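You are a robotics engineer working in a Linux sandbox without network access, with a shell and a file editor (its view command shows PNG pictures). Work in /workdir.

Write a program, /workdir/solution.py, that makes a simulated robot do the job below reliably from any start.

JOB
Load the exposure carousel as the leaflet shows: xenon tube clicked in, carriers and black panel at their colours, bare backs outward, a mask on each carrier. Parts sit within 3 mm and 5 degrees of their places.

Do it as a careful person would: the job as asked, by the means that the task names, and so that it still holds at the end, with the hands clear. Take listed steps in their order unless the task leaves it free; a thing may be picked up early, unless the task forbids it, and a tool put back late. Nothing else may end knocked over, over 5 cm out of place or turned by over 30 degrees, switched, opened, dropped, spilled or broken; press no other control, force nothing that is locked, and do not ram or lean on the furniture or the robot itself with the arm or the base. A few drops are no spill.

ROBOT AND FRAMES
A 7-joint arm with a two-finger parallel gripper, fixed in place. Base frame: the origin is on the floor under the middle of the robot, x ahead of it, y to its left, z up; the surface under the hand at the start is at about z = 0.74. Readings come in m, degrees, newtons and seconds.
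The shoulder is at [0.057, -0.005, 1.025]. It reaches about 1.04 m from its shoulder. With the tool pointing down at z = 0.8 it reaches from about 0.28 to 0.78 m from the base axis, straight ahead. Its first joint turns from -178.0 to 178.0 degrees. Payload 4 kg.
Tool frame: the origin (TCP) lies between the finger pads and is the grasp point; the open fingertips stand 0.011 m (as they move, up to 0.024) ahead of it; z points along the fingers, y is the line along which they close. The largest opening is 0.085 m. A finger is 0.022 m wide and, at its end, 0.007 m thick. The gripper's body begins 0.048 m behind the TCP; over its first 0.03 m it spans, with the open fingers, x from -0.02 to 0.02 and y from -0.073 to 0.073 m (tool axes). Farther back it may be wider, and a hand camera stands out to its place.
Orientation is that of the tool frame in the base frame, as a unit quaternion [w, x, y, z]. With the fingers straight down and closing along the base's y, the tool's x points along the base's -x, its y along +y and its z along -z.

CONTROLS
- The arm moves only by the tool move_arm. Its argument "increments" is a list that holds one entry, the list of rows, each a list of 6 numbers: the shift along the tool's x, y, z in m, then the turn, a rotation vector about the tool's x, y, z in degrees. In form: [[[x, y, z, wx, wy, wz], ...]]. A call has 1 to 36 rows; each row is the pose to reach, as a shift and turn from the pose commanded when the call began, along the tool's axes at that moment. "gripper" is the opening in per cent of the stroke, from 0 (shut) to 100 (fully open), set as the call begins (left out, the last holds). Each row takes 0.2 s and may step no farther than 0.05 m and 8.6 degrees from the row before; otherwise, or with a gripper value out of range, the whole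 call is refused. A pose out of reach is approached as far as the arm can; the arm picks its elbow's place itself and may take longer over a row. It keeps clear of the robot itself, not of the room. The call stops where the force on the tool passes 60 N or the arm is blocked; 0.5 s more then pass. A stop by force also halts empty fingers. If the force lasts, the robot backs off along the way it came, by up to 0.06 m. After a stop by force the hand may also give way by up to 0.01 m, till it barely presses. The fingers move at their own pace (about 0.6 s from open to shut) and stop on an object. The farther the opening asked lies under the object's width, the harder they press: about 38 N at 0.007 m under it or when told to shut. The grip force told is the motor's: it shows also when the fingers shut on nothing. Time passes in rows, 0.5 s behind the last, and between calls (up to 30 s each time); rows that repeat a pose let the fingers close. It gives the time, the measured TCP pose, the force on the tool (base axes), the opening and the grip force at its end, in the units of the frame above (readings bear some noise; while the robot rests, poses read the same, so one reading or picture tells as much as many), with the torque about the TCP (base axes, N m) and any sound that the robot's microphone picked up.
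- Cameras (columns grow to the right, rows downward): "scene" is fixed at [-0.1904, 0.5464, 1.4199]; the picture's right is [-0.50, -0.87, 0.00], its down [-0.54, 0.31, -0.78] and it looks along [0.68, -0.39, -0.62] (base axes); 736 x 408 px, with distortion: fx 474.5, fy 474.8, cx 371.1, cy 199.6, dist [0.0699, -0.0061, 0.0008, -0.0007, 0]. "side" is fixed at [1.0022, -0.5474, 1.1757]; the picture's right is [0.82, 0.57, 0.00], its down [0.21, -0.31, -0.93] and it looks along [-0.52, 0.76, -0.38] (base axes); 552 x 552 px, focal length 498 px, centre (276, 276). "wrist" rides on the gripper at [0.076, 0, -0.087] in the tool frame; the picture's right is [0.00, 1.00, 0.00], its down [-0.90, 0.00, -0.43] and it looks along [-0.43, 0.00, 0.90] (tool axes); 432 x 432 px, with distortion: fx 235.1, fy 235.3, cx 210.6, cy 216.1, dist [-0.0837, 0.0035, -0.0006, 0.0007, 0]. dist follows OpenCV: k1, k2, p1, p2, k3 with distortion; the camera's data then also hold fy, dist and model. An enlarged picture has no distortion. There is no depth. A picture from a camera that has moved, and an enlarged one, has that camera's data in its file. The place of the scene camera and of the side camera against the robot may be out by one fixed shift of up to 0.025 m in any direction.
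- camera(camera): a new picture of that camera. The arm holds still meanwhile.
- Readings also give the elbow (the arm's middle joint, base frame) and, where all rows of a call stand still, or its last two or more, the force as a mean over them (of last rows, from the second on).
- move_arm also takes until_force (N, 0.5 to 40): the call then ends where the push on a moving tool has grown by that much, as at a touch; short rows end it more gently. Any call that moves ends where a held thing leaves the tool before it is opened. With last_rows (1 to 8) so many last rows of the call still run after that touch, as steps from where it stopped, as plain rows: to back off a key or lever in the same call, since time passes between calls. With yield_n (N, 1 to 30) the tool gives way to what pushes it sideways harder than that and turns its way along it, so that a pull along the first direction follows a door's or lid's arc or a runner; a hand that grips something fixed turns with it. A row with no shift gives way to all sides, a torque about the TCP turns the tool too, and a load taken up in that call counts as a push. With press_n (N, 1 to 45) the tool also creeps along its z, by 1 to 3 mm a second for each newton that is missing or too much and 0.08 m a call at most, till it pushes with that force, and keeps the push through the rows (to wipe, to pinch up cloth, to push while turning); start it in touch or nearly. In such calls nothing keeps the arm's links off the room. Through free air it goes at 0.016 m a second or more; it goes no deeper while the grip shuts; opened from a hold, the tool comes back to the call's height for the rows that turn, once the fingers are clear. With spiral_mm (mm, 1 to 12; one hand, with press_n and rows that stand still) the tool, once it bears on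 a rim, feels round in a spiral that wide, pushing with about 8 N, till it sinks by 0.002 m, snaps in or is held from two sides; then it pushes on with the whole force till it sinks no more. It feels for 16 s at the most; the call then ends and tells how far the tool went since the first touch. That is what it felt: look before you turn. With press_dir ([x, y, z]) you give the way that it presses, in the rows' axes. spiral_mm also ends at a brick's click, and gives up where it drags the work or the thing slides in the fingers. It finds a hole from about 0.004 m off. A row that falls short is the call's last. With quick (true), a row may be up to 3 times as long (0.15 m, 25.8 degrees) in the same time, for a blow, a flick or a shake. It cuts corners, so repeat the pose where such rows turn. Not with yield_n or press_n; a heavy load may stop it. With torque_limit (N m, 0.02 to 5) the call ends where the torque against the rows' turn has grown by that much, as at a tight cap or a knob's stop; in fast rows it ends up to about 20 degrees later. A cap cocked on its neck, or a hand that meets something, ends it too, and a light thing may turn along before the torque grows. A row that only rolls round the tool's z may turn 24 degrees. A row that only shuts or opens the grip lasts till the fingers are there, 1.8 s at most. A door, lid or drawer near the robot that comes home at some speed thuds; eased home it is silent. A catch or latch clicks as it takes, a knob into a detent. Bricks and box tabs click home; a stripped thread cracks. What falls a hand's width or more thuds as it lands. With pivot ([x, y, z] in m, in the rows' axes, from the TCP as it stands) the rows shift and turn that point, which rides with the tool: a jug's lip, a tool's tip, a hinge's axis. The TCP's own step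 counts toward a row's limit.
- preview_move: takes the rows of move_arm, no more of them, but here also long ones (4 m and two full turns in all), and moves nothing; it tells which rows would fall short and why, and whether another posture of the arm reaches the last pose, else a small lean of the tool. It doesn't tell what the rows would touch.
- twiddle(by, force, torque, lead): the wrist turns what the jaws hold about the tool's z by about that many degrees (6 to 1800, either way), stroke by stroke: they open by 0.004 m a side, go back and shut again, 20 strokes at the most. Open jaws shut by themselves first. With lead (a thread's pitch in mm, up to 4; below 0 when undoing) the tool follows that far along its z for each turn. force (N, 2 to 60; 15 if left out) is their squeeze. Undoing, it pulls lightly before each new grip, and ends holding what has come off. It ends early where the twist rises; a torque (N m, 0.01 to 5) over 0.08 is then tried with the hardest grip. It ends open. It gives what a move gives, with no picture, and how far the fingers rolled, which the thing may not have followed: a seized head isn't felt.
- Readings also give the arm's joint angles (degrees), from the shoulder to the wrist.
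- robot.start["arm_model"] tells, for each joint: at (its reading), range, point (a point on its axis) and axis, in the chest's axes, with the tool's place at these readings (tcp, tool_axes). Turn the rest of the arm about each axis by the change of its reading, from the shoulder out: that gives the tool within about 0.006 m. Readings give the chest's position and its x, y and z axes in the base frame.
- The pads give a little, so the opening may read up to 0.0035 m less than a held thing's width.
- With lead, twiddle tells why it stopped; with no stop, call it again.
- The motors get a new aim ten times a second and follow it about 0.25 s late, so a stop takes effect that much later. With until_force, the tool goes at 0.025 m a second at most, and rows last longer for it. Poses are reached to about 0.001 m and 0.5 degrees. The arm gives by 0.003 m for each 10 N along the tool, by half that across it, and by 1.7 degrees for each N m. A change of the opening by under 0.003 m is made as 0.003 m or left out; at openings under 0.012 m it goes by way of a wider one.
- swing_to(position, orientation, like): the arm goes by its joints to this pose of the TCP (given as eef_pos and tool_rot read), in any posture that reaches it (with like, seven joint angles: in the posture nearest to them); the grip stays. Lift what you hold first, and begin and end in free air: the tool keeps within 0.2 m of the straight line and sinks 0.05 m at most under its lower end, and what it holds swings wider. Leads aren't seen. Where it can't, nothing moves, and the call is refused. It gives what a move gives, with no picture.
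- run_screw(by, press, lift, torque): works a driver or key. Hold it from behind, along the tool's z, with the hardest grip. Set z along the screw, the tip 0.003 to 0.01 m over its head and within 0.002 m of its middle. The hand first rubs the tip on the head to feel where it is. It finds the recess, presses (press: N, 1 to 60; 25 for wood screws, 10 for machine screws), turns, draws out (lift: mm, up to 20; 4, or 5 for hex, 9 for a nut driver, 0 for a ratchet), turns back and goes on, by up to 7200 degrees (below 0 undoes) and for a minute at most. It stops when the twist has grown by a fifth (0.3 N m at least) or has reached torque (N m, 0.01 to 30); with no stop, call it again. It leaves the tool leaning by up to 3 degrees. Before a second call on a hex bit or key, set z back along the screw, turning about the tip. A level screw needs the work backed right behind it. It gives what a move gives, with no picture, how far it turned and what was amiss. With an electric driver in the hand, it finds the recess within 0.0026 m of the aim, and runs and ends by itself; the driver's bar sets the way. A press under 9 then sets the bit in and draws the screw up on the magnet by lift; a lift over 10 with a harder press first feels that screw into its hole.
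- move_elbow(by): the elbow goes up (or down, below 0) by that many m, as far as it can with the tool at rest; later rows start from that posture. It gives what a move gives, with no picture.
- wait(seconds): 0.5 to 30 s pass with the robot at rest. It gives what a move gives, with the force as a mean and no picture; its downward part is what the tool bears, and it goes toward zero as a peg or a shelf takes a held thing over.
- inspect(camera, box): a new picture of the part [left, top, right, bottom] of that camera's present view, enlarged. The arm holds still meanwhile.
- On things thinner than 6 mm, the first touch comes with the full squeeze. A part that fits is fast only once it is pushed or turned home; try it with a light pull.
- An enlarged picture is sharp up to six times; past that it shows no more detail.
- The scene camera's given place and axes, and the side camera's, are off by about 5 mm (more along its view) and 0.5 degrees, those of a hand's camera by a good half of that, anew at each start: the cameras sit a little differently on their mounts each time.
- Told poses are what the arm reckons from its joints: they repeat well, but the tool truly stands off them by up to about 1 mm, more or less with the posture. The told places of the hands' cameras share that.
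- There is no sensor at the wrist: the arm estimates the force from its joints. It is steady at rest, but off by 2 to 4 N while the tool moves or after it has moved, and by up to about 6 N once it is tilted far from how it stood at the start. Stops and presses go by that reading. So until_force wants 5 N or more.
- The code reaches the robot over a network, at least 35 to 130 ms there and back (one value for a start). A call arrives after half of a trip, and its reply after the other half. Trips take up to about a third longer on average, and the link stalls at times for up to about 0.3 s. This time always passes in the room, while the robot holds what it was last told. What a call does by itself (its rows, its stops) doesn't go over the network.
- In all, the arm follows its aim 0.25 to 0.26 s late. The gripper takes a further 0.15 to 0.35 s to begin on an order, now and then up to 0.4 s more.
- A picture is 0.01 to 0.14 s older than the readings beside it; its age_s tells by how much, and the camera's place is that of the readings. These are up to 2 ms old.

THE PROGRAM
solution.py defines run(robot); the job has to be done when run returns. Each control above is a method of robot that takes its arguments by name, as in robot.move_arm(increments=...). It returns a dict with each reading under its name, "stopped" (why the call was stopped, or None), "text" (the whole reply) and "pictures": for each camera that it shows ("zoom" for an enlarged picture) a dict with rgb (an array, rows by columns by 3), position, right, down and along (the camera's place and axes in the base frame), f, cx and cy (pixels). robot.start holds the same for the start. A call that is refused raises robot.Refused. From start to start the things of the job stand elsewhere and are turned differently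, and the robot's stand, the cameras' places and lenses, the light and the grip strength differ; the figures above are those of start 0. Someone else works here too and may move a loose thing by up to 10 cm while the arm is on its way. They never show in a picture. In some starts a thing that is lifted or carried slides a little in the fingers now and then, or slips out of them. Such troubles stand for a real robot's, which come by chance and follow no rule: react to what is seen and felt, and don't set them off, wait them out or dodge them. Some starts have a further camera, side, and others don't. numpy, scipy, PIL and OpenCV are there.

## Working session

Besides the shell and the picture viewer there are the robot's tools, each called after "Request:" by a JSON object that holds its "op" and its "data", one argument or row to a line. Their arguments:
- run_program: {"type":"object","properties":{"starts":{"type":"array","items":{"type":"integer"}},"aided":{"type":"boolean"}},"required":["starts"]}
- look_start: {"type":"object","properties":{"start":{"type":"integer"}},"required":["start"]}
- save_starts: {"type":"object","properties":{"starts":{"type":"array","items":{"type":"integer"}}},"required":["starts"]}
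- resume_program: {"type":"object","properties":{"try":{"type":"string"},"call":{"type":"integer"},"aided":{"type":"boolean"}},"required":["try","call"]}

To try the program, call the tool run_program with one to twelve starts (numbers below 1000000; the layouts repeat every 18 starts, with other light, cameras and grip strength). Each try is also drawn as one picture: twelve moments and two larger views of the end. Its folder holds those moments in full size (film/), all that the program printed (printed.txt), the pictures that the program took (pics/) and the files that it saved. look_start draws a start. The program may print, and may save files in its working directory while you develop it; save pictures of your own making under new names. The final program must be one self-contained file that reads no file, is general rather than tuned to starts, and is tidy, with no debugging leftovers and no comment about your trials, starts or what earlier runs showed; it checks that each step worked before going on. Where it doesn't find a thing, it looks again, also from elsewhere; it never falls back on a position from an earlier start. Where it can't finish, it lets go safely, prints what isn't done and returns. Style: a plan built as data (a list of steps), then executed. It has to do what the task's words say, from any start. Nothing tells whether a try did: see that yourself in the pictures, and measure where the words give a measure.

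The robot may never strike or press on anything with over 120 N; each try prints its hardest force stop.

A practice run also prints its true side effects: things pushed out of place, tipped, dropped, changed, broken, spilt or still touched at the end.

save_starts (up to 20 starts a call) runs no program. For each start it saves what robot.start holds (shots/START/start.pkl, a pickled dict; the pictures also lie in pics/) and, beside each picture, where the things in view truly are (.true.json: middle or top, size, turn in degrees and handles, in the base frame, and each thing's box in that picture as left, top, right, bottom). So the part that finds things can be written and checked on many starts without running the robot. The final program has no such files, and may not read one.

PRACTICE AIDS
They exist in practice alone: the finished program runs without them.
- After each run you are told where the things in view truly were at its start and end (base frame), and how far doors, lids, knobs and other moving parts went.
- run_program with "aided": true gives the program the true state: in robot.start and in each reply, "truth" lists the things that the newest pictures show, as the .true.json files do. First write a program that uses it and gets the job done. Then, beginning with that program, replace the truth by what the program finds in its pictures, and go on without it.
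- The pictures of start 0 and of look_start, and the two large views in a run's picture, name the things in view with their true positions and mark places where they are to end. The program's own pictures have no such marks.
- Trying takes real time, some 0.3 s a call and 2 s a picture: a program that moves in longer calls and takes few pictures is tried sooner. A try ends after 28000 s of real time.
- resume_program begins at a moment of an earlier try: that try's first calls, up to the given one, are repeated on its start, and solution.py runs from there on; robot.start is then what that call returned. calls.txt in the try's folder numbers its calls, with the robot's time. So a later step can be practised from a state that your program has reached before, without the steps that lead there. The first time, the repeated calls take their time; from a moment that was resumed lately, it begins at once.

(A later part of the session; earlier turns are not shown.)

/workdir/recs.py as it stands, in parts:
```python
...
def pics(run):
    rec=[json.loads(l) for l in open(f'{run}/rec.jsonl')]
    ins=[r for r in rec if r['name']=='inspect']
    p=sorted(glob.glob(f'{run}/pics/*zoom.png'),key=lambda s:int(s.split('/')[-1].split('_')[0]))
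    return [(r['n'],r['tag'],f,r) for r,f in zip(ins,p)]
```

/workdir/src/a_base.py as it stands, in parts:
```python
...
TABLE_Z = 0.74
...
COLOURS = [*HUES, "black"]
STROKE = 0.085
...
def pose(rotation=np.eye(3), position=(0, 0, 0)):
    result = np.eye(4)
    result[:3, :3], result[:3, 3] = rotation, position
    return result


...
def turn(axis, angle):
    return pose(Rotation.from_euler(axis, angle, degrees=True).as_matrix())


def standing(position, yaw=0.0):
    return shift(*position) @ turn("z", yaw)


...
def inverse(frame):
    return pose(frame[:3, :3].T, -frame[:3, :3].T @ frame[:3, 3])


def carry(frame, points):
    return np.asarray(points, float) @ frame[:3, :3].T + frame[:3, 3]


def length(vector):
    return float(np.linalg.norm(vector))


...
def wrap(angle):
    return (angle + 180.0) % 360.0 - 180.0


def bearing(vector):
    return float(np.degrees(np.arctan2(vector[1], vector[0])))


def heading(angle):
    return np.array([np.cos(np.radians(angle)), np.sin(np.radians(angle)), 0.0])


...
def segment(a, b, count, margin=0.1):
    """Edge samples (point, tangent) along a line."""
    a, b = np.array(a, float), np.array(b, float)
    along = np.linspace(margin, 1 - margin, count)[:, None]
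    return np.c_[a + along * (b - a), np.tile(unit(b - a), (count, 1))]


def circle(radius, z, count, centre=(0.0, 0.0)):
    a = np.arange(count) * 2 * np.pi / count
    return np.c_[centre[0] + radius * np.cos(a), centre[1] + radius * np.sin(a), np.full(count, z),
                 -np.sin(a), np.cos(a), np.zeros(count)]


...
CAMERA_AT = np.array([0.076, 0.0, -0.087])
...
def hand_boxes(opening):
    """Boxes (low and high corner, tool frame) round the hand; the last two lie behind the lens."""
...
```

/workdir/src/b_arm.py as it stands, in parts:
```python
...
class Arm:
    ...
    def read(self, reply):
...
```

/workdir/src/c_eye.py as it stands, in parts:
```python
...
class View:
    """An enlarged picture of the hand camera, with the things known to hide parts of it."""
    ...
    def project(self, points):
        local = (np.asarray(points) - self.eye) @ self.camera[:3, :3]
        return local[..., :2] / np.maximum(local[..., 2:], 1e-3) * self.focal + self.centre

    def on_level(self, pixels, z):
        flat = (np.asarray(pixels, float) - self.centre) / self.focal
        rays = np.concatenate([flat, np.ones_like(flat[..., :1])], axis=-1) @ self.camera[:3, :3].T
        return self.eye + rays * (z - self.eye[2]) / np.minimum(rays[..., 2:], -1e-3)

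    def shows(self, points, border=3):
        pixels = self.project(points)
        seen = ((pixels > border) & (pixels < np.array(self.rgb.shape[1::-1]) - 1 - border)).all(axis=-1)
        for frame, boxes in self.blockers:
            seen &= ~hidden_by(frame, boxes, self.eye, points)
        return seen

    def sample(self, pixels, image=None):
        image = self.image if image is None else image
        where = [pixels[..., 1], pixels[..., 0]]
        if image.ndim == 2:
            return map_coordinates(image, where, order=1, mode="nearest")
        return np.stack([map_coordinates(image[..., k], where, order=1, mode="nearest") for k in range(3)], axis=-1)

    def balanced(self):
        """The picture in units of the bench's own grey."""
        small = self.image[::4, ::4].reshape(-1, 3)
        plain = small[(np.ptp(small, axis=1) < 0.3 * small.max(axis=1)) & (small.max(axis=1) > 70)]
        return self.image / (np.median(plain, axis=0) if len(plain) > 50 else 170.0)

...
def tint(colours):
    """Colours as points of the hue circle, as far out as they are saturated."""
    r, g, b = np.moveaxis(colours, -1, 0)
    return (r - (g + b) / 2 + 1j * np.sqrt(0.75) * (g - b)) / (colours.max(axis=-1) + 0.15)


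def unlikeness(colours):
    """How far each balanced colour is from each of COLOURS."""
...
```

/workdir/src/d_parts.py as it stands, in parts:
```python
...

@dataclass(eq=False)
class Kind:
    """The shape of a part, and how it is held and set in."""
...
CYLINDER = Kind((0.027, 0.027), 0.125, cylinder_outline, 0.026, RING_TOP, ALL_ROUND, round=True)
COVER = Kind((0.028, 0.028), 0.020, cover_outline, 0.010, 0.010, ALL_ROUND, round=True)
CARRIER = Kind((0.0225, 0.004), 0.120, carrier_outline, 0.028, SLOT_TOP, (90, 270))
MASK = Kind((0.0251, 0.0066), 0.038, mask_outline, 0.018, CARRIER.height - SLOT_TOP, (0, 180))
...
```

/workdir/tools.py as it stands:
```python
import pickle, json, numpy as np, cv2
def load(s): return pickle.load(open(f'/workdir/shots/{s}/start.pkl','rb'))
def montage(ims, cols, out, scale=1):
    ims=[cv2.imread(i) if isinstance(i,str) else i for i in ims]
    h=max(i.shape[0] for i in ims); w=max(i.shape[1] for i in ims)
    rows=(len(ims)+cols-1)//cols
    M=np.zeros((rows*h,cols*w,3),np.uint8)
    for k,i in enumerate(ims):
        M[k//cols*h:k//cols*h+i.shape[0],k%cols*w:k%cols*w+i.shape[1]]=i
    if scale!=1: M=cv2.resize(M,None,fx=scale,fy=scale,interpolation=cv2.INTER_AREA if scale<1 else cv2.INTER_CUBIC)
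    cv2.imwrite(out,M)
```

```bash
cd /workdir; for s in 0 1 2 3 5 6 7 9 11 13; do echo $s $(grep -E "^(calib|carousel|\[)" runs/007_start$s/log.txt | cut -c1-150 | tr '\n' ' '); done; grep -h stopped runs/007_start*/log.txt | cut -c1-200 | head; python3 -c "
from tools import *; from recs import *
P=pics('runs/007_start13')
montage([f for n,t,f,r in P if t=='survey'],4,'m1.png',0.85)"
```

```text
0 carousel 0.0 ([585.9, 229.5, 750.0], [0.0, 0.0, -70.9]) calib ([582.6, 229.9, 750.0], [0.0, 0.0, -70.6]) ([0.5, -1.0, -2.2], [-0.4, -0.2, -0.3]) 0.9978 ['blue', 'purple', 'orange', 'black', 'red', 'yellow', 'green'] 0.0823
1 carousel 0.0 ([545.0, 338.0, 750.0], [0.0, 0.0, -70.6]) calib ([547.2, 336.3, 750.0], [0.0, 0.0, -70.7]) ([2.3, 0.2, -1.0], [0.1, 0.0, 0.0]) 0.9978 ['blue', 'purple', 'orange', 'black', 'red', 'yellow', 'green'] 0.0734
2 carousel 0.0 ([476.5, 407.0, 750.0], [0.0, 0.0, -19.4]) calib ([478.1, 407.0, 750.0], [0.0, 0.0, -19.3]) ([0.6, -4.3, -2.5], [-0.3, 0.0, -0.0]) 0.9944 ['purple', 'orange', 'black', 'red', 'yellow', 'green', 'blue'] 0.0804
3 carousel 0.0 ([580.0, 228.2, 750.0], [0.0, 0.0, -70.7]) calib ([582.5, 229.4, 750.0], [0.0, 0.0, -70.8]) ([0.5, 0.1, -3.5], [0.1, -0.1, 0.1]) 0.9922 ['blue', 'purple', 'orange', 'black', 'red', 'yellow', 'green'] 0.0701
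5 carousel 0.0 ([544.4, 258.8, 750.0], [0.0, 0.0, -19.5]) calib ([548.5, 264.8, 750.0], [0.0, 0.0, -19.3]) ([0.0, -4.3, -4.9], [0.2, -0.2, -0.3]) 0.9967 ['purple', 'orange', 'black', 'red', 'yellow', 'green', 'blue'] 0.0658
6 carousel 0.0 ([610.8, 268.5, 750.0], [0.0, 0.0, -71.0]) calib ([616.8, 264.6, 750.0], [0.0, 0.0, -70.8]) ([1.7, -0.7, 4.9], [0.4, 0.6, -0.0]) 0.981 ['blue', 'purple', 'orange', 'black', 'red', 'yellow', 'green'] 0.104
7 carousel 0.0 ([440.9, 374.1, 750.0], [0.0, 0.0, -19.3]) calib ([441.4, 371.4, 750.0], [0.0, 0.0, -19.3]) ([0.2, 0.2, 1.3], [-0.1, 0.2, 0.1]) 0.9944 ['purple', 'orange', 'black', 'red', 'yellow', 'green', 'blue'] 0.0809
9 carousel 0.0 ([582.1, 303.4, 750.0], [0.0, 0.0, -70.9]) calib ([582.9, 300.7, 750.0], [0.0, 0.0, -70.6]) ([1.5, 0.2, -3.2], [-0.2, 0.0, -0.1]) 0.9978 ['blue', 'purple', 'orange', 'black', 'red', 'yellow', 'green'] 0.078
11 carousel 0.0 ([548.3, 269.2, 750.0], [0.0, 0.0, -70.7]) calib ([548.8, 264.7, 750.0], [0.0, 0.0, -70.7]) ([0.9, -2.2, 4.5], [0.0, 0.1, 0.1]) 0.9866 ['blue', 'purple', 'orange', 'black', 'red', 'yellow', 'green'] 0.1006
13 carousel 0.0 ([477.5, 410.6, 750.0], [0.0, 0.0, -70.9]) calib ([477.5, 405.9, 750.0], [0.0, 0.0, -70.8]) ([2.6, 0.6, 0.4], [0.0, 0.1, -0.1]) 0.9933 ['blue', 'purple', 'orange', 'black', 'red', 'yellow', 'green'] 0.0859
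```

View /workdir/m1.png

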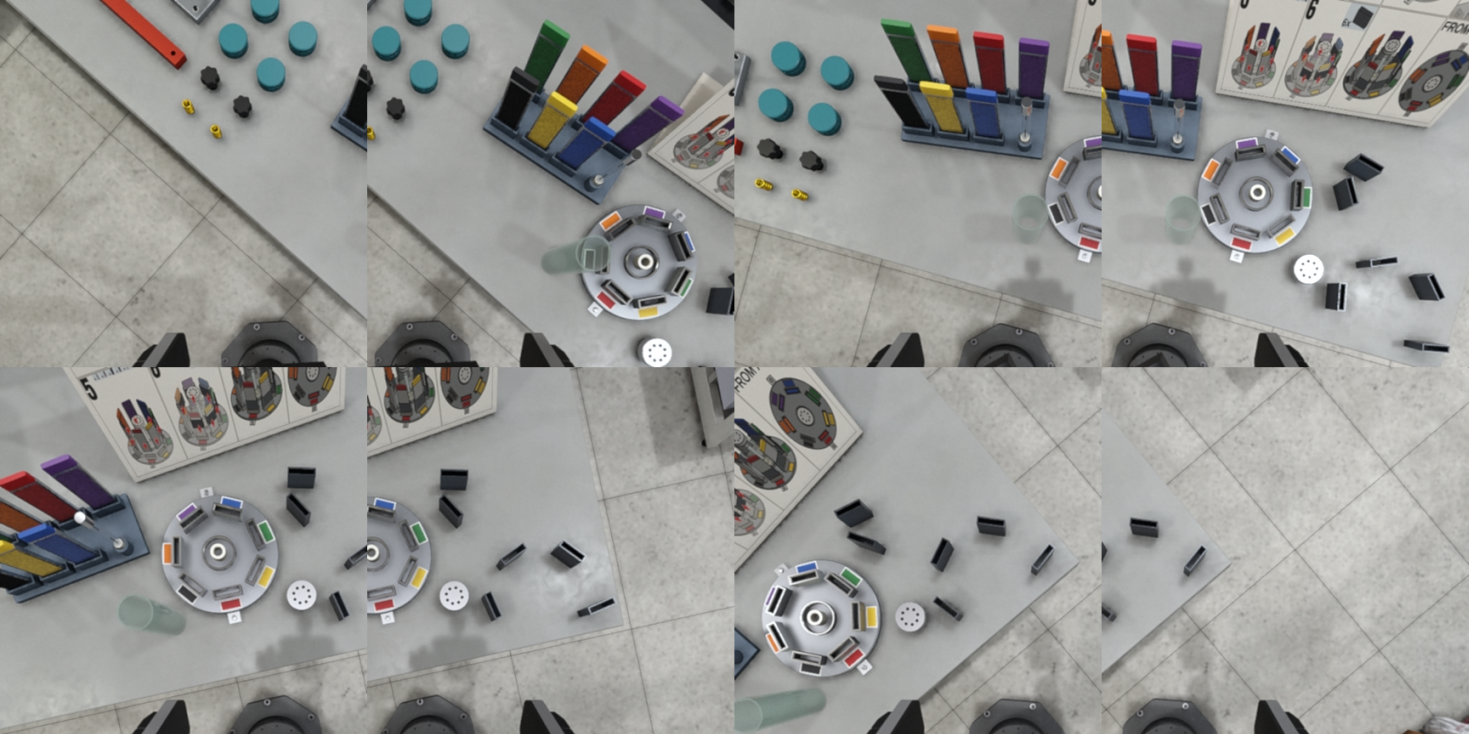

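```bash
cd /workdir; cat > dev.py <<'E'
import glob, json, time, sys, pickle
exec(''.join(open(f).read() for f in sorted(glob.glob('/workdir/src/[a-c]_*.py')+glob.glob('/workdir/src/[d-z]_*.py'))))
from tools import *; from recs import *
np.set_printoptions(precision=3,suppress=True,linewidth=170)
def toolpose(rep):
    w,x,y,z=rep['tool_rot']; return pose(Rotation.from_quat([x,y,z,w]).as_matrix(),rep['eef_pos'])
def loadview(f,mount,opening=STROKE):
    p=json.load(open(f[:-4]+'.json')); p['rgb']=cv2.imread(f)[...,::-1].copy()
    cam=pose(np.array([p['right'],p['down'],p['along']]).T,p['position'])
    tool=cam@inverse(pose(np.array([[0,1,0],[-0.9026,0,-0.4305],[-0.4305,0,0.9026]]).T,CAMERA_AT))
    return View(p,mount,[(tool,hand_boxes(opening)[:-2])])
def survey(s,run='007'):
    d=f'runs/{run}_start{s}'; c=np.load(d+'/calib.npz')
    return [loadview(f,c['mount']) for n,t,f,r in pics(d) if t=='survey'], c['car'], json.load(open(d+'/truth0.json'))
def tframe(t): return standing((*t['centre'][:2],t['foot_top_z'][0]),t['yaw'])
S=[0,1,2,3,5,6,7,9,11,13]
def desc(T): return (T[:3,3]*1000).round(1).tolist(), Rotation.from_matrix(T[:3,:3]).as_euler('xyz',True).round(1).tolist()
E
cat > t4.py <<'E'
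from dev import *
for s in S:
    V,car,T=survey(s); o={}
    for t in T:
        n=t['name']; F=tframe(t)
        if 'mask' in n: P=[(x,0,z) for x in(-.018,0,.018) for z in(.01,.02,.03)]
        elif 'cyl' in n: P=[(x,y,z) for x in(-.012,.012) for y in(-.012,.012) for z in(.02,.06,.1)]
        elif 'black' in n: P=[(x,0,.113) for x in(-.015,0,.015)]
        else: continue
        P=carry(F,P)
        for v in V:
            ok=v.shows(P)
            if ok.any(): o.setdefault(n,[]).append(v.sample(v.project(P[ok]),v.balanced()))
    m=np.vstack(o['cover mask']); c=np.vstack(o['filter cylinder']); k=np.vstack(o.get('black panel',[np.zeros((1,3))]))
    tb=np.vstack([v.balanced()[::8,::8].reshape(-1,3) for v in V]); tb=tb[np.abs(tb.mean(1)-1)<0.3]
    g=lambda c:(c[:,1]-0.75*c[:,0]-0.25*c[:,2])/c[:,1]
    print(s,len(T),'mask',np.percentile(m.max(1),[10,50,75,90]),np.median(m,0),'cyl',np.median(c,0),np.percentile(g(c),[10,25,50,90]),'bg',np.percentile(g(tb),[5,50,95]),'blk',np.percentile(k.max(1),[50,90]))
V,car,T=survey(1); v=V[4]; b=v.balanced(); g=(b[...,1]-0.75*b[...,0]-0.25*b[...,2])/b[...,1]
ims=[]
for s,i in((1,4),(0,4),(6,6)):
    V,car,T=survey(s); v=V[i]; b=v.balanced(); g=(b[...,1]-0.75*b[...,0]-0.25*b[...,2])/b[...,1]
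    ims+=[v.rgb[...,::-1],cv2.cvtColor(np.clip(g*1500+80,0,255).astype(np.uint8),cv2.COLOR_GRAY2BGR)]
montage(ims[0::2]+ims[1::2],3,'m1.png')
E
python3 t4.py
```

```text
0 16 mask [0.204 0.329 0.442 0.583] [0.302 0.317 0.329] cyl [0.69  0.768 0.731] [0.058 0.067 0.092 0.098] bg [-0.01  -0.     0.007] blk [0.46  0.482]
1 16 mask [0.097 0.304 0.38  0.516] [0.282 0.294 0.304] cyl [0.718 0.788 0.764] [0.061 0.063 0.071 0.101] bg [-0.009 -0.     0.009] blk [0.441 0.514]
2 16 mask [0.174 0.355 0.479 0.593] [0.336 0.34  0.355] cyl [0.703 0.773 0.744] [0.058 0.062 0.078 0.094] bg [-0.009 -0.     0.009] blk [0.161 0.259]
3 16 mask [0.149 0.314 0.436 0.564] [0.292 0.302 0.314] cyl [0.748 0.835 0.797] [0.063 0.07  0.084 0.1  ] bg [-0.012 -0.001  0.011] blk [0.506 0.701]
5 16 mask [0.166 0.327 0.432 0.589] [0.304 0.315 0.327] cyl [0.73  0.811 0.784] [0.053 0.057 0.064 0.092] bg [-0.009 -0.     0.008] blk [0.456 0.485]
6 16 mask [0.097 0.315 0.382 0.514] [0.279 0.296 0.315] cyl [0.725 0.797 0.776] [0.057 0.064 0.08  0.091] bg [-0.01   0.     0.009] blk [0.419 0.437]
7 16 mask [0.087 0.279 0.384 0.521] [0.256 0.27  0.277] cyl [0.73  0.808 0.778] [0.056 0.059 0.07  0.097] bg [-0.009 -0.     0.008] blk [0.478 0.537]
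9 16 mask [0.163 0.336 0.414 0.574] [0.307 0.322 0.336] cyl [0.833 0.876 0.865] [0.008 0.036 0.05  0.085] bg [-0.009  0.     0.008] blk [0.356 0.49 ]
11 16 mask [0.208 0.386 0.471 0.588] [0.326 0.347 0.386] cyl [0.722 0.8   0.775] [0.06  0.064 0.081 0.095] bg [-0.011 -0.001  0.008] blk [0.515 0.54 ]
13 16 mask [0.187 0.326 0.397 0.513] [0.28  0.301 0.326] cyl [0.777 0.845 0.821] [0.026 0.039 0.062 0.091] bg [-0.01  -0.001  0.008] blk [0.163 0.21 ]
```

View /workdir/m1.png

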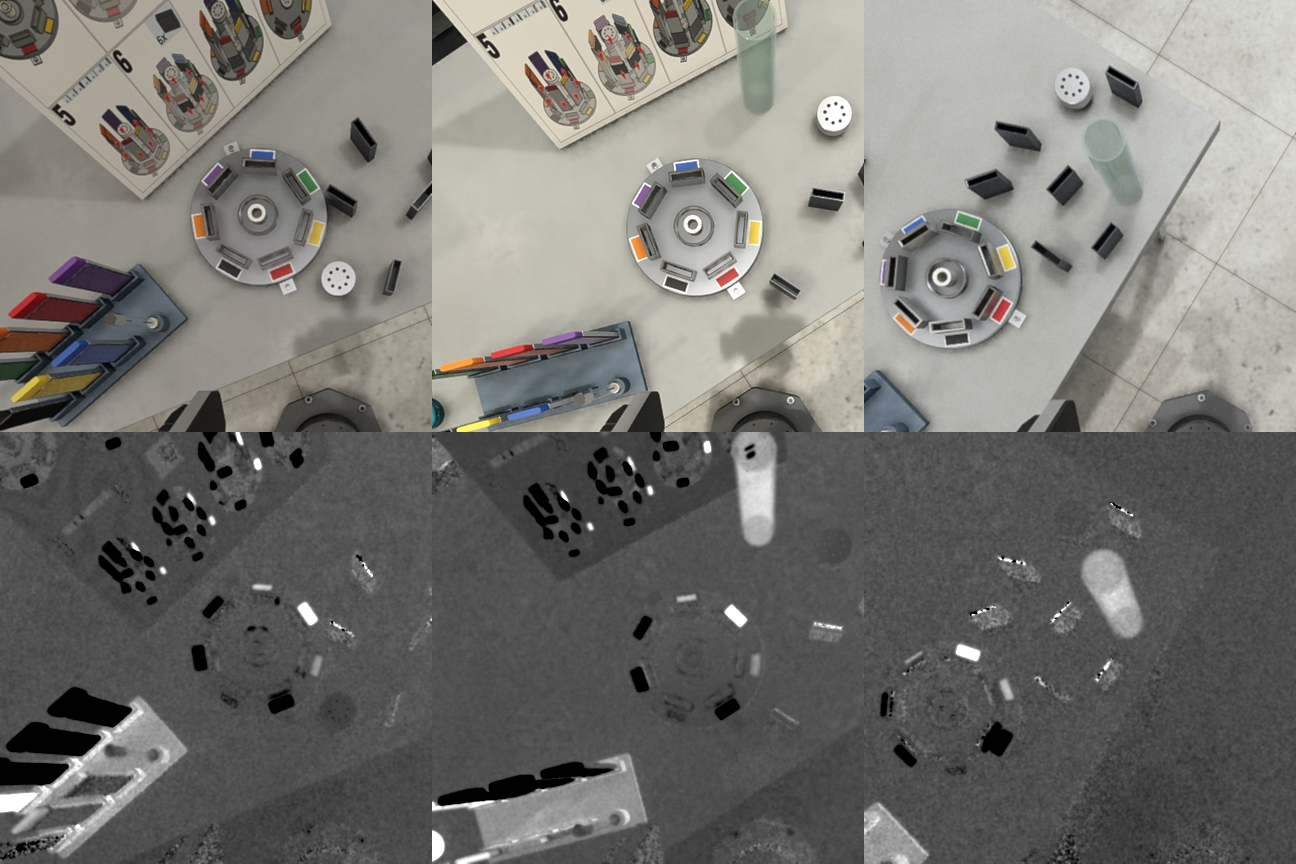

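```bash
cd /workdir; mkdir -p old; mv src/exp1.py src/exp2.py src/dev0.py old/; cat > src/e_find.py <<'E'
# ---------------------------------------------------------------- finding

def ramp(values, zero, one):
    return np.clip((values - zero) / (one - zero), 0, 1)


def cue(view, name):
    """How much each pixel looks like the named part: 0 to 1, or NaN where the hand is in the way."""
    colours = view.balanced()
    r, g, b = np.moveaxis(colours + 0.02, -1, 0)
    bright, grey = colours.max(axis=2), ramp(np.abs(tint(colours)), 0.24, 0.14)
    if name in ("mask", "black"):
        likeness = ramp(bright, 0.72, 0.5) * grey
    elif name == "cylinder":
        likeness = ramp(1 - r / g, 0.015, 0.055) * ramp(b / g, 1.03, 1.0) * grey
    elif name == "cover":
        ground = cv2.morphologyEx(bright, cv2.MORPH_CLOSE, np.ones((int(view.focal / 45) | 1,) * 2, np.uint8))
        likeness = ramp(bright / ground, 0.85, 0.55) * ramp(ground, 0.4, 0.6)
    else:
        likeness = ramp(unlikeness(colours)[..., COLOURS.index(name)], 0.5, 0.25)
    return np.pad(np.where(view.uncovered(), likeness, np.nan), 1, constant_values=np.nan).astype(np.float32)


class Hull:
    """How much points in space look like a part in all the views that show them."""

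    def __init__(self, views, name):
        self.views, self.cues = views, [cue(view, name) for view in views]

    def at(self, points):
        least, total = np.ones(points.shape[:-1]), np.zeros(points.shape[:-1])
        count = np.zeros(points.shape[:-1])
        for view, likeness in zip(self.views, self.cues):
            pixels = np.clip(view.project(points) + 1.5, 0, np.array(likeness.shape[::-1]) - 1).astype(int)
            values = likeness[pixels[..., 1], pixels[..., 0]]
            least, total, count = np.fmin(least, values), total + np.nan_to_num(values), count + ~np.isnan(values)
        return np.where(count >= 2, 0.6 * least + 0.4 * total / np.maximum(count, 1), 0.0)

    def match(self, kind, frames):
        """For each pose: the likeness inside the part, less that just round it."""
        inside, outside = (self.at(np.einsum("nij,pj->npi", frames[:, :3, :3], points) + frames[:, None, :3, 3])
                           for points in (kind.marks, kind.blanks))
        return inside.mean(axis=1) - outside.mean(axis=1)

    def blobs(self, centre, radius, z, size, count):
        """The places on a level where the likeness stands out most."""
        ticks = np.arange(-radius, radius, 0.003)
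        grid = np.stack(np.meshgrid(centre[0] + ticks, centre[1] + ticks, [z], indexing="ij"), axis=-1)[:, :, 0]
        level = self.at(grid)
        relief = cv2.GaussianBlur(level, (0, 0), size / 0.003) - cv2.GaussianBlur(level, (0, 0), 2.5 * size / 0.003)
        peaks = (relief == maximum_filter(relief, 7)) & (relief > 0.012)
        return grid[peaks][np.argsort(-relief[peaks])[:count]]


def climb(score, frames, pivot, freedom, rounds=14, brood=12):
    """Improve each of many poses by ever smaller random shifts and turns about its pivot."""
    dice = np.random.default_rng(0)
    scores = score(frames)
    for size in np.geomspace(1, 0.12, rounds):
        steps = dice.normal(size=(len(frames) * brood, 6)) * freedom * size
        young = np.repeat(frames, brood, axis=0)
        middles = young[:, :3, :3] @ pivot + young[:, :3, 3]
        young[:, :3, :3] = Rotation.from_rotvec(steps[:, 3:]).as_matrix() @ young[:, :3, :3]
        young[:, :3, 3] = middles + steps[:, :3] - young[:, :3, :3] @ pivot
        tried = score(young).reshape(-1, brood)
        best = np.arange(len(frames)) * brood + tried.argmax(axis=1)
        better = tried.max(axis=1) > scores
        frames[better], scores[better] = young[best[better]], tried.max(axis=1)[better]
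    return frames, scores


def distinct(frames, scores, pivot, apart):
    """(score, pose) pairs, best first, without those that lie close to a better one."""
    kept = []
    for i in np.argsort(-scores):
        if all(length(carry(frames[i], pivot) - carry(frame, pivot)) > apart for _, frame in kept):
            kept.append((scores[i], frames[i]))
    return kept


def seek_standing(hull, kind, centre, radius, floor):
    """Candidates for a part that stands on the given level."""
    pivot = kind.marks.mean(axis=0)
    spots = hull.blobs(centre, radius, floor + pivot[2], 0.012, 30)
    if not len(spots):
        return []
    yaws = np.arange(0, 180, 15)
    frames = np.array([[standing((*spot[:2], floor), yaw) for yaw in yaws] for spot in spots])
    order = np.argsort(-hull.match(kind, frames.reshape(-1, 4, 4)).reshape(len(spots), -1), axis=1)
    frames = frames[np.arange(len(spots))[:, None], order[:, :3]].reshape(-1, 4, 4)
    freedom = np.array([0.005, 0.005, 0, 0, 0, 0.3])
    return distinct(*climb(lambda f: hull.match(kind, f), frames, pivot, freedom), pivot, 0.025)
E
python3 - <<'E'
s=open('/workdir/src/c_eye.py').read()
s=s.replace('''    def sample(self, pixels, image=None):''','''    def uncovered(self):
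        """Which pixels nothing known stands in front of."""
        rows, columns = self.rgb.shape[:2]
        pixels = np.stack(np.meshgrid(np.arange(2, columns, 4), np.arange(2, rows, 4)), axis=-1)
        seen = self.shows(self.on_level(pixels.reshape(-1, 2), TABLE_Z), border=0).reshape(pixels.shape[:2])
        return cv2.resize(cv2.erode(seen.astype(np.uint8), None), (columns, rows), interpolation=cv2.INTER_NEAREST) > 0

    def sample(self, pixels, image=None):''')
open('/workdir/src/c_eye.py','w').write(s)
E
cat > t5.py <<'E'
from dev import *
def lattice(xs,ys,zs): return np.array(list(product(xs,ys,zs)),float)
def ring(r,zs,n): return np.vstack([circle(r,z,n)[:,:3] for z in zs])
L=np.linspace
MASK.marks=lattice(L(-.023,.023,5),(-.0045,.0045),(.003,.018,.034))
MASK.blanks=np.vstack([lattice(L(-.022,.022,4),(-.0096,.0096),(.003,.019,.036)),lattice((-.028,.028),(-.004,.004),(.003,.019,.036))])
CYLINDER.marks=ring(.0245,(.005,.04,.085,.121),12); CYLINDER.blanks=ring(.031,(.005,.04,.085,.121),12)
COVER.marks=ring(.015,(.02,),8); COVER.blanks=np.vstack([carry(turn('z',22.5),ring(.015,(.02,),8)),ring(.007,(.02,),8),ring(.0225,(.02,),8)])
CARRIER.marks=lattice(L(-.019,.019,5),(-.002,.002),(.109,.118))
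CARRIER.blanks=np.vstack([lattice(L(-.018,.018,4),(-.007,.007),(.12,)),lattice((-.026,.026),(-.002,.002),(.11,.118)),lattice(L(-.018,.018,4),(0,),(.125,))])
if __name__=='__main__':
  for s in S:
    V,car,T=survey(s); t0=time.time(); out=[]
    for name,kind,key,n,floor in [('mask',MASK,'cover mask',6,.74),('cylinder',CYLINDER,'filter cyl',1,.74),('cover',COVER,'filter cover',1,.74)]+[(c,CARRIER,c,1,.75) for c in COLOURS]:
        C=seek_standing(Hull(V,name),kind,car[:3,3],0.55,floor)
        TT=[t for t in T if t['name'].startswith(key)]
        good=[];bad=[]
        for sc,f in C:
            t=min(TT,key=lambda t:length(f[:2,3]-t['centre'][:2])); d=length(f[:2,3]-t['centre'][:2])
            (good if d<0.015 else bad).append((sc,d*1000,abs(wrap(2*(bearing(f[:3,0])-t['yaw']))/2)*(not kind.round)))
        g=np.array(good).reshape(-1,3)
        out.append('%s %s%.2f/%.2f d%.0f a%.0f'%(name[:3],'' if len(g)==n else 'MISS ',g[:,0].min(initial=9),max([b[0] for b in bad],default=0),g[:,1].max(initial=0),g[:,2].max(initial=0)))
    print(s,'|'.join(out),round(time.time()-t0,1))
E
python3 t5.py
```

```text
0 mas 0.44/0.46 d4 a4|cyl 0.57/0.11 d2 a0|cov 1.00/0.38 d2 a0|red 0.67/0.32 d2 a2|ora 0.70/0.11 d4 a8|yel 0.76/0.28 d2 a2|gre 0.77/0.09 d2 a0|blu 0.49/0.16 d6 a12|pur 0.79/0.11 d1 a0|bla 0.71/0.57 d1 a3 5.4
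1 mas 0.44/0.46 d4 a5|cyl 0.55/0.12 d0 a0|cov MISS 9.00/0.31 d0 a0|red 0.79/0.18 d2 a2|ora 0.80/0.14 d3 a2|yel 0.72/0.18 d3 a4|gre 0.48/0.10 d10 a34|blu 0.36/0.17 d8 a86|pur 0.82/0.10 d1 a2|bla 0.65/0.54 d1 a2 5.3
2 mas 0.38/0.38 d3 a2|cyl 0.54/0.11 d3 a0|cov MISS 9.00/0.32 d0 a0|red 0.82/0.25 d4 a4|ora 0.83/0.18 d3 a4|yel 0.81/0.14 d3 a6|gre MISS 9.00/0.50 d0 a0|blu 0.47/0.45 d8 a16|pur 0.83/0.15 d2 a0|bla 0.46/0.57 d6 a27 5.3
3 mas MISS 0.33/0.43 d14 a30|cyl 0.59/0.16 d1 a0|cov 0.75/0.28 d2 a0|red 0.71/0.12 d1 a7|ora 0.72/0.13 d3 a5|yel 0.65/0.24 d2 a0|gre 0.69/0.09 d2 a3|blu 0.42/0.14 d7 a14|pur 0.77/0.09 d1 a1|bla MISS 9.00/0.54 d0 a0 5.4
5 mas 0.43/0.46 d4 a5|cyl 0.59/0.12 d1 a0|cov MISS 9.00/0.35 d0 a0|red 0.78/0.17 d4 a3|ora 0.79/0.14 d4 a3|yel 0.68/0.20 d2 a4|gre 0.80/0.08 d2 a0|blu 0.42/0.24 d8 a19|pur 0.78/0.11 d2 a1|bla 0.73/0.54 d1 a2 5.2
6 mas 0.42/0.40 d9 a14|cyl 0.57/0.11 d3 a0|cov MISS 9.00/0.27 d0 a0|red 0.80/0.16 d2 a4|ora 0.49/0.12 d13 a34|yel 0.76/0.24 d1 a1|gre 0.83/0.10 d1 a3|blu 0.36/0.27 d12 a62|pur 0.82/0.10 d1 a1|bla 0.72/0.53 d1 a1 5.3
7 mas 0.37/0.45 d5 a4|cyl 0.61/0.11 d1 a0|cov 1.00/0.30 d1 a0|red 0.77/0.09 d2 a1|ora 0.77/0.14 d2 a1|yel 0.67/0.13 d3 a2|gre 0.80/0.09 d2 a1|blu 0.34/0.12 d2 a20|pur 0.79/0.14 d1 a2|bla 0.65/0.53 d3 a4 5.3
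9 mas 0.39/0.42 d15 a8|cyl 0.41/0.08 d0 a0|cov MISS 9.00/0.27 d0 a0|red 0.79/0.30 d3 a3|ora 0.82/0.11 d3 a4|yel 0.68/0.20 d4 a9|gre 0.84/0.10 d3 a1|blu 0.43/0.11 d11 a68|pur 0.84/0.12 d2 a2|bla MISS 9.00/0.51 d0 a0 5.4
11 mas 0.42/0.40 d2 a2|cyl 0.61/0.07 d2 a0|cov 0.96/0.29 d2 a0|red 0.75/0.17 d1 a2|ora 0.75/0.15 d0 a4|yel 0.76/0.20 d2 a3|gre 0.78/0.09 d2 a4|blu 0.33/0.40 d14 a37|pur 0.83/0.10 d1 a2|bla 0.61/0.54 d1 a0 5.2
13 mas 0.38/0.41 d10 a9|cyl 0.54/0.10 d1 a0|cov MISS 9.00/0.28 d0 a0|red 0.82/0.26 d3 a9|ora 0.55/0.13 d11 a41|yel 0.78/0.14 d4 a5|gre 0.84/0.08 d2 a4|blu 0.44/0.50 d15 a83|pur 0.83/0.10 d1 a2|bla 0.49/0.52 d13 a36 5.3
```

```bash
cd /workdir; python3 - <<'E'
s=open('src/e_find.py').read()
a=s.index('class Hull'); b=s.index('def climb')
s=s[:a]+'''class Evidence:
    """What several views show of one kind of part."""

    def __init__(self, views, name):
        self.views, self.cues = views, [cue(view, name) for view in views]

    def readings(self, points):
        for view, likeness in zip(self.views, self.cues):
            pixels = np.clip(view.project(points) + 1.5, 0, np.array(likeness.shape[::-1]) - 1).astype(int)
            yield view, likeness[pixels[..., 1], pixels[..., 0]]

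    def match(self, stencil, frames):
        """For each pose: the likeness within the part's outline less that just round it, over the views."""
        points, first, second = stencil[:, :3], stencil[:, 3:6], stencil[:, 6:9]
        placed = np.einsum("nij,pj->npi", frames[:, :3, :3], points) + frames[:, None, :3, 3]
        scores = []
        for view, values in self.readings(placed):
            eyes = np.einsum("nij,ni->nj", frames[:, :3, :3], view.eye - frames[:, :3, 3])
            rim = (eyes @ first.T > np.sum(points * first, axis=1)) != (eyes @ second.T > np.sum(points * second, axis=1))
            seen = rim & ~np.isnan(values)
            inside, outside = (np.where(seen & side, values, 0).sum(axis=1) / np.maximum((seen & side).sum(axis=1), 1)
                               for side in (stencil[:, 9] > 0, stencil[:, 9] < 0))
            scores.append(np.where(seen.sum(axis=1) > 0.8 * rim.sum(axis=1), inside - outside, np.nan))
        return np.nansum(scores, axis=0) / np.maximum(np.sum(~np.isnan(scores), axis=0), 2)

    def blobs(self, centre, radius, z, count):
        """The places on a level where the likeness stands out most in all views."""
        ticks = np.arange(-radius, radius, 0.003)
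        grid = np.stack(np.meshgrid(centre[0] + ticks, centre[1] + ticks, [z], indexing="ij"), axis=-1)[:, :, 0]
        values = np.array([values for _, values in self.readings(grid)])
        level = np.where(np.sum(~np.isnan(values), axis=0) >= 2, np.nan_to_num(values, nan=1.0).min(axis=0), 0)
        relief = cv2.GaussianBlur(level, (0, 0), 4) - cv2.GaussianBlur(level, (0, 0), 10)
        peaks = (relief == maximum_filter(relief, 7)) & (relief > 0.01)
        return grid[peaks][np.argsort(-relief[peaks])[:count]]


'''+s[b:]
a=s.index('def seek_standing')
s=s[:a]+'''def seek_standing(evidence, kind, centre, radius, floor):
    """Candidates for a part that stands on the given level."""
    pivot = kind.stencil[:, :3].mean(axis=0)
    spots = evidence.blobs(centre, radius, floor + pivot[2], 60)
    if not len(spots):
        return []
    frames = np.array([standing((*spot[:2], floor), yaw) for spot in spots for yaw in range(0, 180, 15)])
    scores = evidence.match(kind.stencil, frames).reshape(len(spots), -1)
    best = np.argsort(-scores.max(axis=1))[:20, None]
    frames = frames.reshape(len(spots), -1, 4, 4)[best, np.argsort(-scores[best[:, 0]], axis=1)[:, :3]].reshape(-1, 4, 4)
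    freedom = np.array([0.005, 0.005, 0, 0, 0, 0.3])
    return distinct(*climb(lambda f: evidence.match(kind.stencil, f), frames, pivot, freedom), pivot, 0.025)
'''
s=s.replace('''ramp(unlikeness(colours)[..., COLOURS.index(name)], 0.5, 0.25)''','''ramp(unlikeness(colours)[..., COLOURS.index(name)], 0.5, 0.25) * ramp(np.abs(tint(colours)), 0.27, 0.37)''')
open('src/e_find.py','w').write(s)
s=open('src/d_parts.py').read()
s=s.replace('''@dataclass(eq=False)
class Kind:''','''def prism_stencil(half, corners, low, high, margin=0.002, floor=True):
    """Samples (point, normals of two faces, sign) just within and just round the edges of a prism.

    A sample lies on the outline in those views that see just one of its two faces.
    """
    rows, up = [], np.array([0.0, 0.0, 1.0])
    normals = [heading(360 * i / corners) for i in range(corners + 1)]
    for sign in (1, -1):
        size = np.array([*half, 0]) - sign * margin
        bottom, top = low + sign * margin, high - sign * margin
        feet = [(a + b) / (1 + a @ b) * size for a, b in zip(normals, normals[1:])]
        for i, foot in enumerate(feet):
            uprights = segment(foot + bottom * up, foot + top * up, 2 + int((high - low) / 0.02))
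            rows += [[*p, *normals[i], *normals[i + 1], sign] for p in uprights[:, :3]]
            across = segment(feet[i - 1], foot, 1 + int(length(foot - feet[i - 1]) / 0.011), 0.2)[:, :3]
            for z, face in ((top, up), (bottom, -up))[:1 + floor]:
                rows += [[*p + z * up, *normals[i], *face, sign] for p in across]
    return np.array(rows)


def spot_stencil(points, sign):
    """Samples that count in every view."""
    return np.array([[*p[:3], 0, 0, 1, 0, 0, -1, sign] for p in points])


def cover_stencil():
    blanks = np.vstack([circle(0.007, 0.02, 8), circle(0.015, 0.02, 16)[1::2], circle(0.0225, 0.02, 8)])
    return np.vstack([spot_stencil(circle(0.015, 0.02, 8), 1), spot_stencil(blanks, -1)])


@dataclass(eq=False)
class Kind:''')
open('src/d_parts.py','w').write(s)
E
cat > t5.py <<'E'
from dev import *
MASK.stencil=prism_stencil(MASK.half,4,0,0.038)
CYLINDER.stencil=prism_stencil(CYLINDER.half,12,0,0.125)
COVER.stencil=cover_stencil()
CARRIER.stencil=prism_stencil(CARRIER.half,4,0.106,0.12,floor=False)
if __name__=='__main__':
  for s in S:
    V,car,T=survey(s); t0=time.time(); out=[]
    for name,kind,key,n,floor in [('mask',MASK,'cover mask',6,.74),('cylinder',CYLINDER,'filter cyl',1,.74),('cover',COVER,'filter cover',1,.74)]+[(c,CARRIER,c,1,.75) for c in COLOURS]:
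        C=seek_standing(Evidence(V,name),kind,car[:3,3],0.55,floor)
        TT=[t for t in T if t['name'].startswith(key)]
        good=[];bad=[]
        for sc,f in C:
            t=min(TT,key=lambda t:length(f[:2,3]-t['centre'][:2])); d=length(f[:2,3]-t['centre'][:2])
            (good if d<0.015 else bad).append((sc,d*1000,abs(wrap(2*(bearing(f[:3,0])-t['yaw']))/2)*(not kind.round)))
        g=np.array(good).reshape(-1,3)
        out.append('%s %s%.2f/%.2f d%.0f a%.0f'%(name[:3],'' if len(g)==n else 'MISS ',g[:,0].min(initial=9),max([b[0] for b in bad],default=0),g[:,1].max(initial=0),g[:,2].max(initial=0)))
    print(s,'|'.join(out),round(time.time()-t0,1))
E
python3 t5.py
```

```text
0 mas 0.77/0.51 d3 a5|cyl 0.69/0.16 d2 a0|cov 1.00/0.35 d2 a0|red 1.00/0.00 d2 a3|ora 1.00/0.00 d2 a1|yel 1.00/0.39 d1 a1|gre 0.57/0.00 d5 a7|blu 0.93/0.00 d1 a3|pur 0.17/0.00 d8 a6|bla 0.98/0.53 d1 a1 5.2
1 mas 0.71/0.51 d3 a7|cyl 0.68/0.12 d0 a0|cov 0.91/0.33 d1 a0|red 1.00/0.00 d1 a3|ora 1.00/0.12 d1 a4|yel 1.00/0.17 d1 a3|gre 0.67/0.00 d4 a9|blu 1.00/0.00 d1 a1|pur 0.59/0.00 d5 a9|bla 0.97/0.52 d1 a3 5.1
2 mas 0.59/0.52 d2 a3|cyl 0.72/0.13 d3 a0|cov 0.98/0.32 d2 a0|red 1.00/0.00 d1 a3|ora 1.00/0.13 d1 a7|yel 1.00/0.18 d2 a4|gre 0.68/0.00 d7 a7|blu 1.00/0.00 d1 a3|pur 0.64/0.00 d6 a2|bla 0.90/0.54 d2 a2 5.6
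3 mas 0.78/0.43 d5 a4|cyl 0.77/0.22 d1 a0|cov 0.81/0.28 d2 a0|red 0.95/0.00 d1 a1|ora 1.00/0.00 d1 a2|yel 1.00/0.33 d0 a1|gre 0.35/0.00 d8 a9|blu 0.92/0.00 d1 a1|pur 0.48/0.00 d8 a6|bla MISS 9.00/0.66 d0 a0 6.2
5 mas 0.71/0.45 d2 a3|cyl 0.66/0.11 d2 a0|cov 1.00/0.30 d0 a0|red 1.00/0.00 d0 a1|ora 1.00/0.00 d1 a4|yel 0.98/0.20 d1 a4|gre 0.55/0.00 d5 a2|blu 1.00/0.00 d1 a1|pur 0.44/0.00 d5 a2|bla 0.99/0.60 d2 a4 6.1
6 mas 0.75/0.45 d8 a6|cyl 0.75/0.14 d3 a0|cov 0.79/0.27 d3 a0|red 1.00/0.00 d4 a4|ora 1.00/0.12 d2 a4|yel 1.00/0.35 d3 a4|gre 0.63/0.00 d8 a11|blu 1.00/0.00 d2 a3|pur 0.49/0.00 d8 a1|bla 0.89/0.50 d2 a0 6.1
7 mas 0.45/0.48 d4 a5|cyl 0.73/0.19 d1 a0|cov 1.00/0.24 d1 a0|red 1.00/0.00 d1 a0|ora 1.00/0.00 d1 a0|yel 0.93/0.18 d1 a1|gre 0.51/0.00 d5 a9|blu 0.97/0.00 d0 a1|pur 0.42/0.00 d6 a10|bla 0.95/0.68 d2 a4 5.8
9 mas 0.70/0.51 d4 a3|cyl 0.58/0.16 d1 a0|cov 0.96/0.31 d1 a0|red 1.00/0.00 d1 a3|ora 1.00/0.17 d1 a1|yel 0.94/0.39 d1 a0|gre 0.62/0.00 d6 a1|blu 1.00/0.00 d1 a3|pur 0.57/0.00 d7 a1|bla 0.59/0.56 d11 a33 6.0
11 mas 0.54/0.41 d2 a5|cyl 0.78/0.10 d3 a0|cov 0.99/0.29 d2 a0|red 0.99/0.00 d1 a2|ora 1.00/0.00 d1 a1|yel 0.97/0.00 d1 a3|gre 0.47/0.00 d2 a2|blu 0.86/0.00 d1 a3|pur MISS 9.00/0.00 d0 a0|bla 0.81/0.54 d1 a2 5.9
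13 mas 0.70/0.50 d2 a3|cyl 0.59/0.20 d1 a0|cov 0.84/0.37 d0 a0|red 1.00/0.24 d0 a5|ora 1.00/0.17 d1 a0|yel 1.00/0.00 d1 a1|gre 0.67/0.00 d7 a11|blu 1.00/0.00 d1 a2|pur 0.66/0.00 d7 a1|bla 0.94/0.58 d1 a0 5.4
```

```bash
cd /workdir; sed -i 's/ \* ramp(np.abs(tint(colours)), 0.27, 0.37)/ * ramp(np.abs(tint(colours)), *((0.27, 0.37) if name == "blue" else (0.15, 0.22)))/' src/e_find.py; cat > t6.py <<'E'
from t5 import *
ims=[]
def crop(V,p,n=4):
    o=[]
    for v in V:
        if v.shows(p[None],20)[0]:
            u=v.project(p).astype(int); o.append(cv2.resize(cv2.getRectSubPix(v.rgb[...,::-1].copy(),(60,60),tuple(map(float,u))),(120,120)))
    return (o+[np.zeros((120,120,3),np.uint8)]*n)[:n]
for s in S:
    V,car,T=survey(s)
    C=seek_standing(Evidence(V,'mask'),MASK,car[:3,3],0.55,.74); TT=[t for t in T if 'mask' in t['name']]
    D=[min(length(f[:2,3]-t['centre'][:2]) for t in TT) for sc,f in C]
    good=[(c,d) for c,d in zip(C,D) if d<0.015]; bad=[c for c,d in zip(C,D) if d>=0.015]
    print(s,np.array([c[0] for c,d in good]),np.array([d*1000 for c,d in good]).round(0),[(round(sc,2),round(length(f[:2,3]-car[:2,3]),2)) for sc,f in bad[:4]])
    ims+=crop(V,carry(good[-1][0][1],(0,0,.019)))+crop(V,carry(bad[0][1],(0,0,.019)))+crop(V,carry(bad[1][1],(0,0,.019)))
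montage(ims,12,'m1.png')
E
python3 t6.py;  python3 t5.py | cut -d'|' -f7-9
```

```text
0 [0.86  0.826 0.814 0.806 0.782 0.768] [3. 3. 3. 2. 2. 2.] [(np.float64(0.51), 0.08), (np.float64(0.48), 0.45), (np.float64(0.45), 0.4), (np.float64(0.43), 0.62)]
1 [0.835 0.832 0.786 0.78  0.753 0.712] [2. 3. 3. 3. 3. 3.] [(np.float64(0.51), 0.08), (np.float64(0.48), 0.63), (np.float64(0.46), 0.08), (np.float64(0.43), 0.31)]
2 [0.953 0.823 0.786 0.74  0.694 0.588] [2. 2. 2. 2. 1. 1.] [(np.float64(0.52), 0.25), (np.float64(0.51), 0.3), (np.float64(0.48), 0.61), (np.float64(0.47), 0.08)]
3 [0.873 0.833 0.825 0.802 0.789 0.785] [5. 5. 2. 5. 3. 4.] [(np.float64(0.43), 0.44), (np.float64(0.42), 0.07), (np.float64(0.42), 0.08), (np.float64(0.37), 0.43)]
5 [0.89  0.837 0.805 0.772 0.75  0.712] [2. 2. 1. 1. 2. 1.] [(np.float64(0.45), 0.08), (np.float64(0.43), 0.33), (np.float64(0.41), 0.55), (np.float64(0.4), 0.63)]
6 [0.851 0.82  0.814 0.806 0.797 0.746] [8. 5. 5. 6. 4. 5.] [(np.float64(0.45), 0.55), (np.float64(0.44), 0.25), (np.float64(0.43), 0.63), (np.float64(0.43), 0.07)]
7 [0.878 0.8   0.75  0.653 0.631 0.452] [2. 3. 2. 2. 1. 4.] [(np.float64(0.48), 0.61), (np.float64(0.44), 0.27), (np.float64(0.43), 0.08), (np.float64(0.42), 0.55)]
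9 [0.774 0.768 0.752 0.724 0.724 0.701] [3. 2. 2. 4. 3. 3.] [(np.float64(0.51), 0.08), (np.float64(0.47), 0.35), (np.float64(0.46), 0.62), (np.float64(0.45), 0.08)]
11 [0.906 0.881 0.878 0.872 0.814 0.542] [0. 1. 2. 1. 2. 1.] [(np.float64(0.41), 0.55), (np.float64(0.4), 0.08), (np.float64(0.39), 0.64), (np.float64(0.37), 0.08)]
13 [0.836 0.835 0.809 0.791 0.742 0.695] [1. 1. 1. 1. 1. 2.] [(np.float64(0.5), 0.61), (np.float64(0.48), 0.08), (np.float64(0.48), 0.19), (np.float64(0.47), 0.22)]
gre 1.00/0.00 d1 a2|blu 0.93/0.00 d1 a3|pur 0.94/0.00 d1 a0
gre 1.00/0.00 d2 a5|blu 1.00/0.00 d1 a1|pur 0.97/0.00 d2 a1
gre 1.00/0.00 d1 a5|blu 1.00/0.00 d1 a3|pur 1.00/0.00 d0 a3
gre 0.95/0.00 d2 a5|blu 0.92/0.00 d1 a1|pur 0.88/0.00 d1 a0
gre 1.00/0.00 d1 a5|blu 1.00/0.00 d1 a1|pur 0.97/0.00 d1 a2
gre 1.00/0.00 d3 a7|blu 1.00/0.00 d2 a3|pur 0.97/0.00 d2 a2
gre 1.00/0.00 d1 a6|blu 0.97/0.00 d0 a1|pur 0.99/0.00 d1 a0
gre 1.00/0.00 d2 a7|blu 1.00/0.00 d1 a3|pur 0.98/0.00 d1 a2
gre 1.00/0.00 d1 a3|blu 0.86/0.00 d1 a3|pur 0.95/0.00 d0 a3
gre 1.00/0.00 d1 a6|blu 1.00/0.00 d1 a2|pur 1.00/0.00 d0 a1
```

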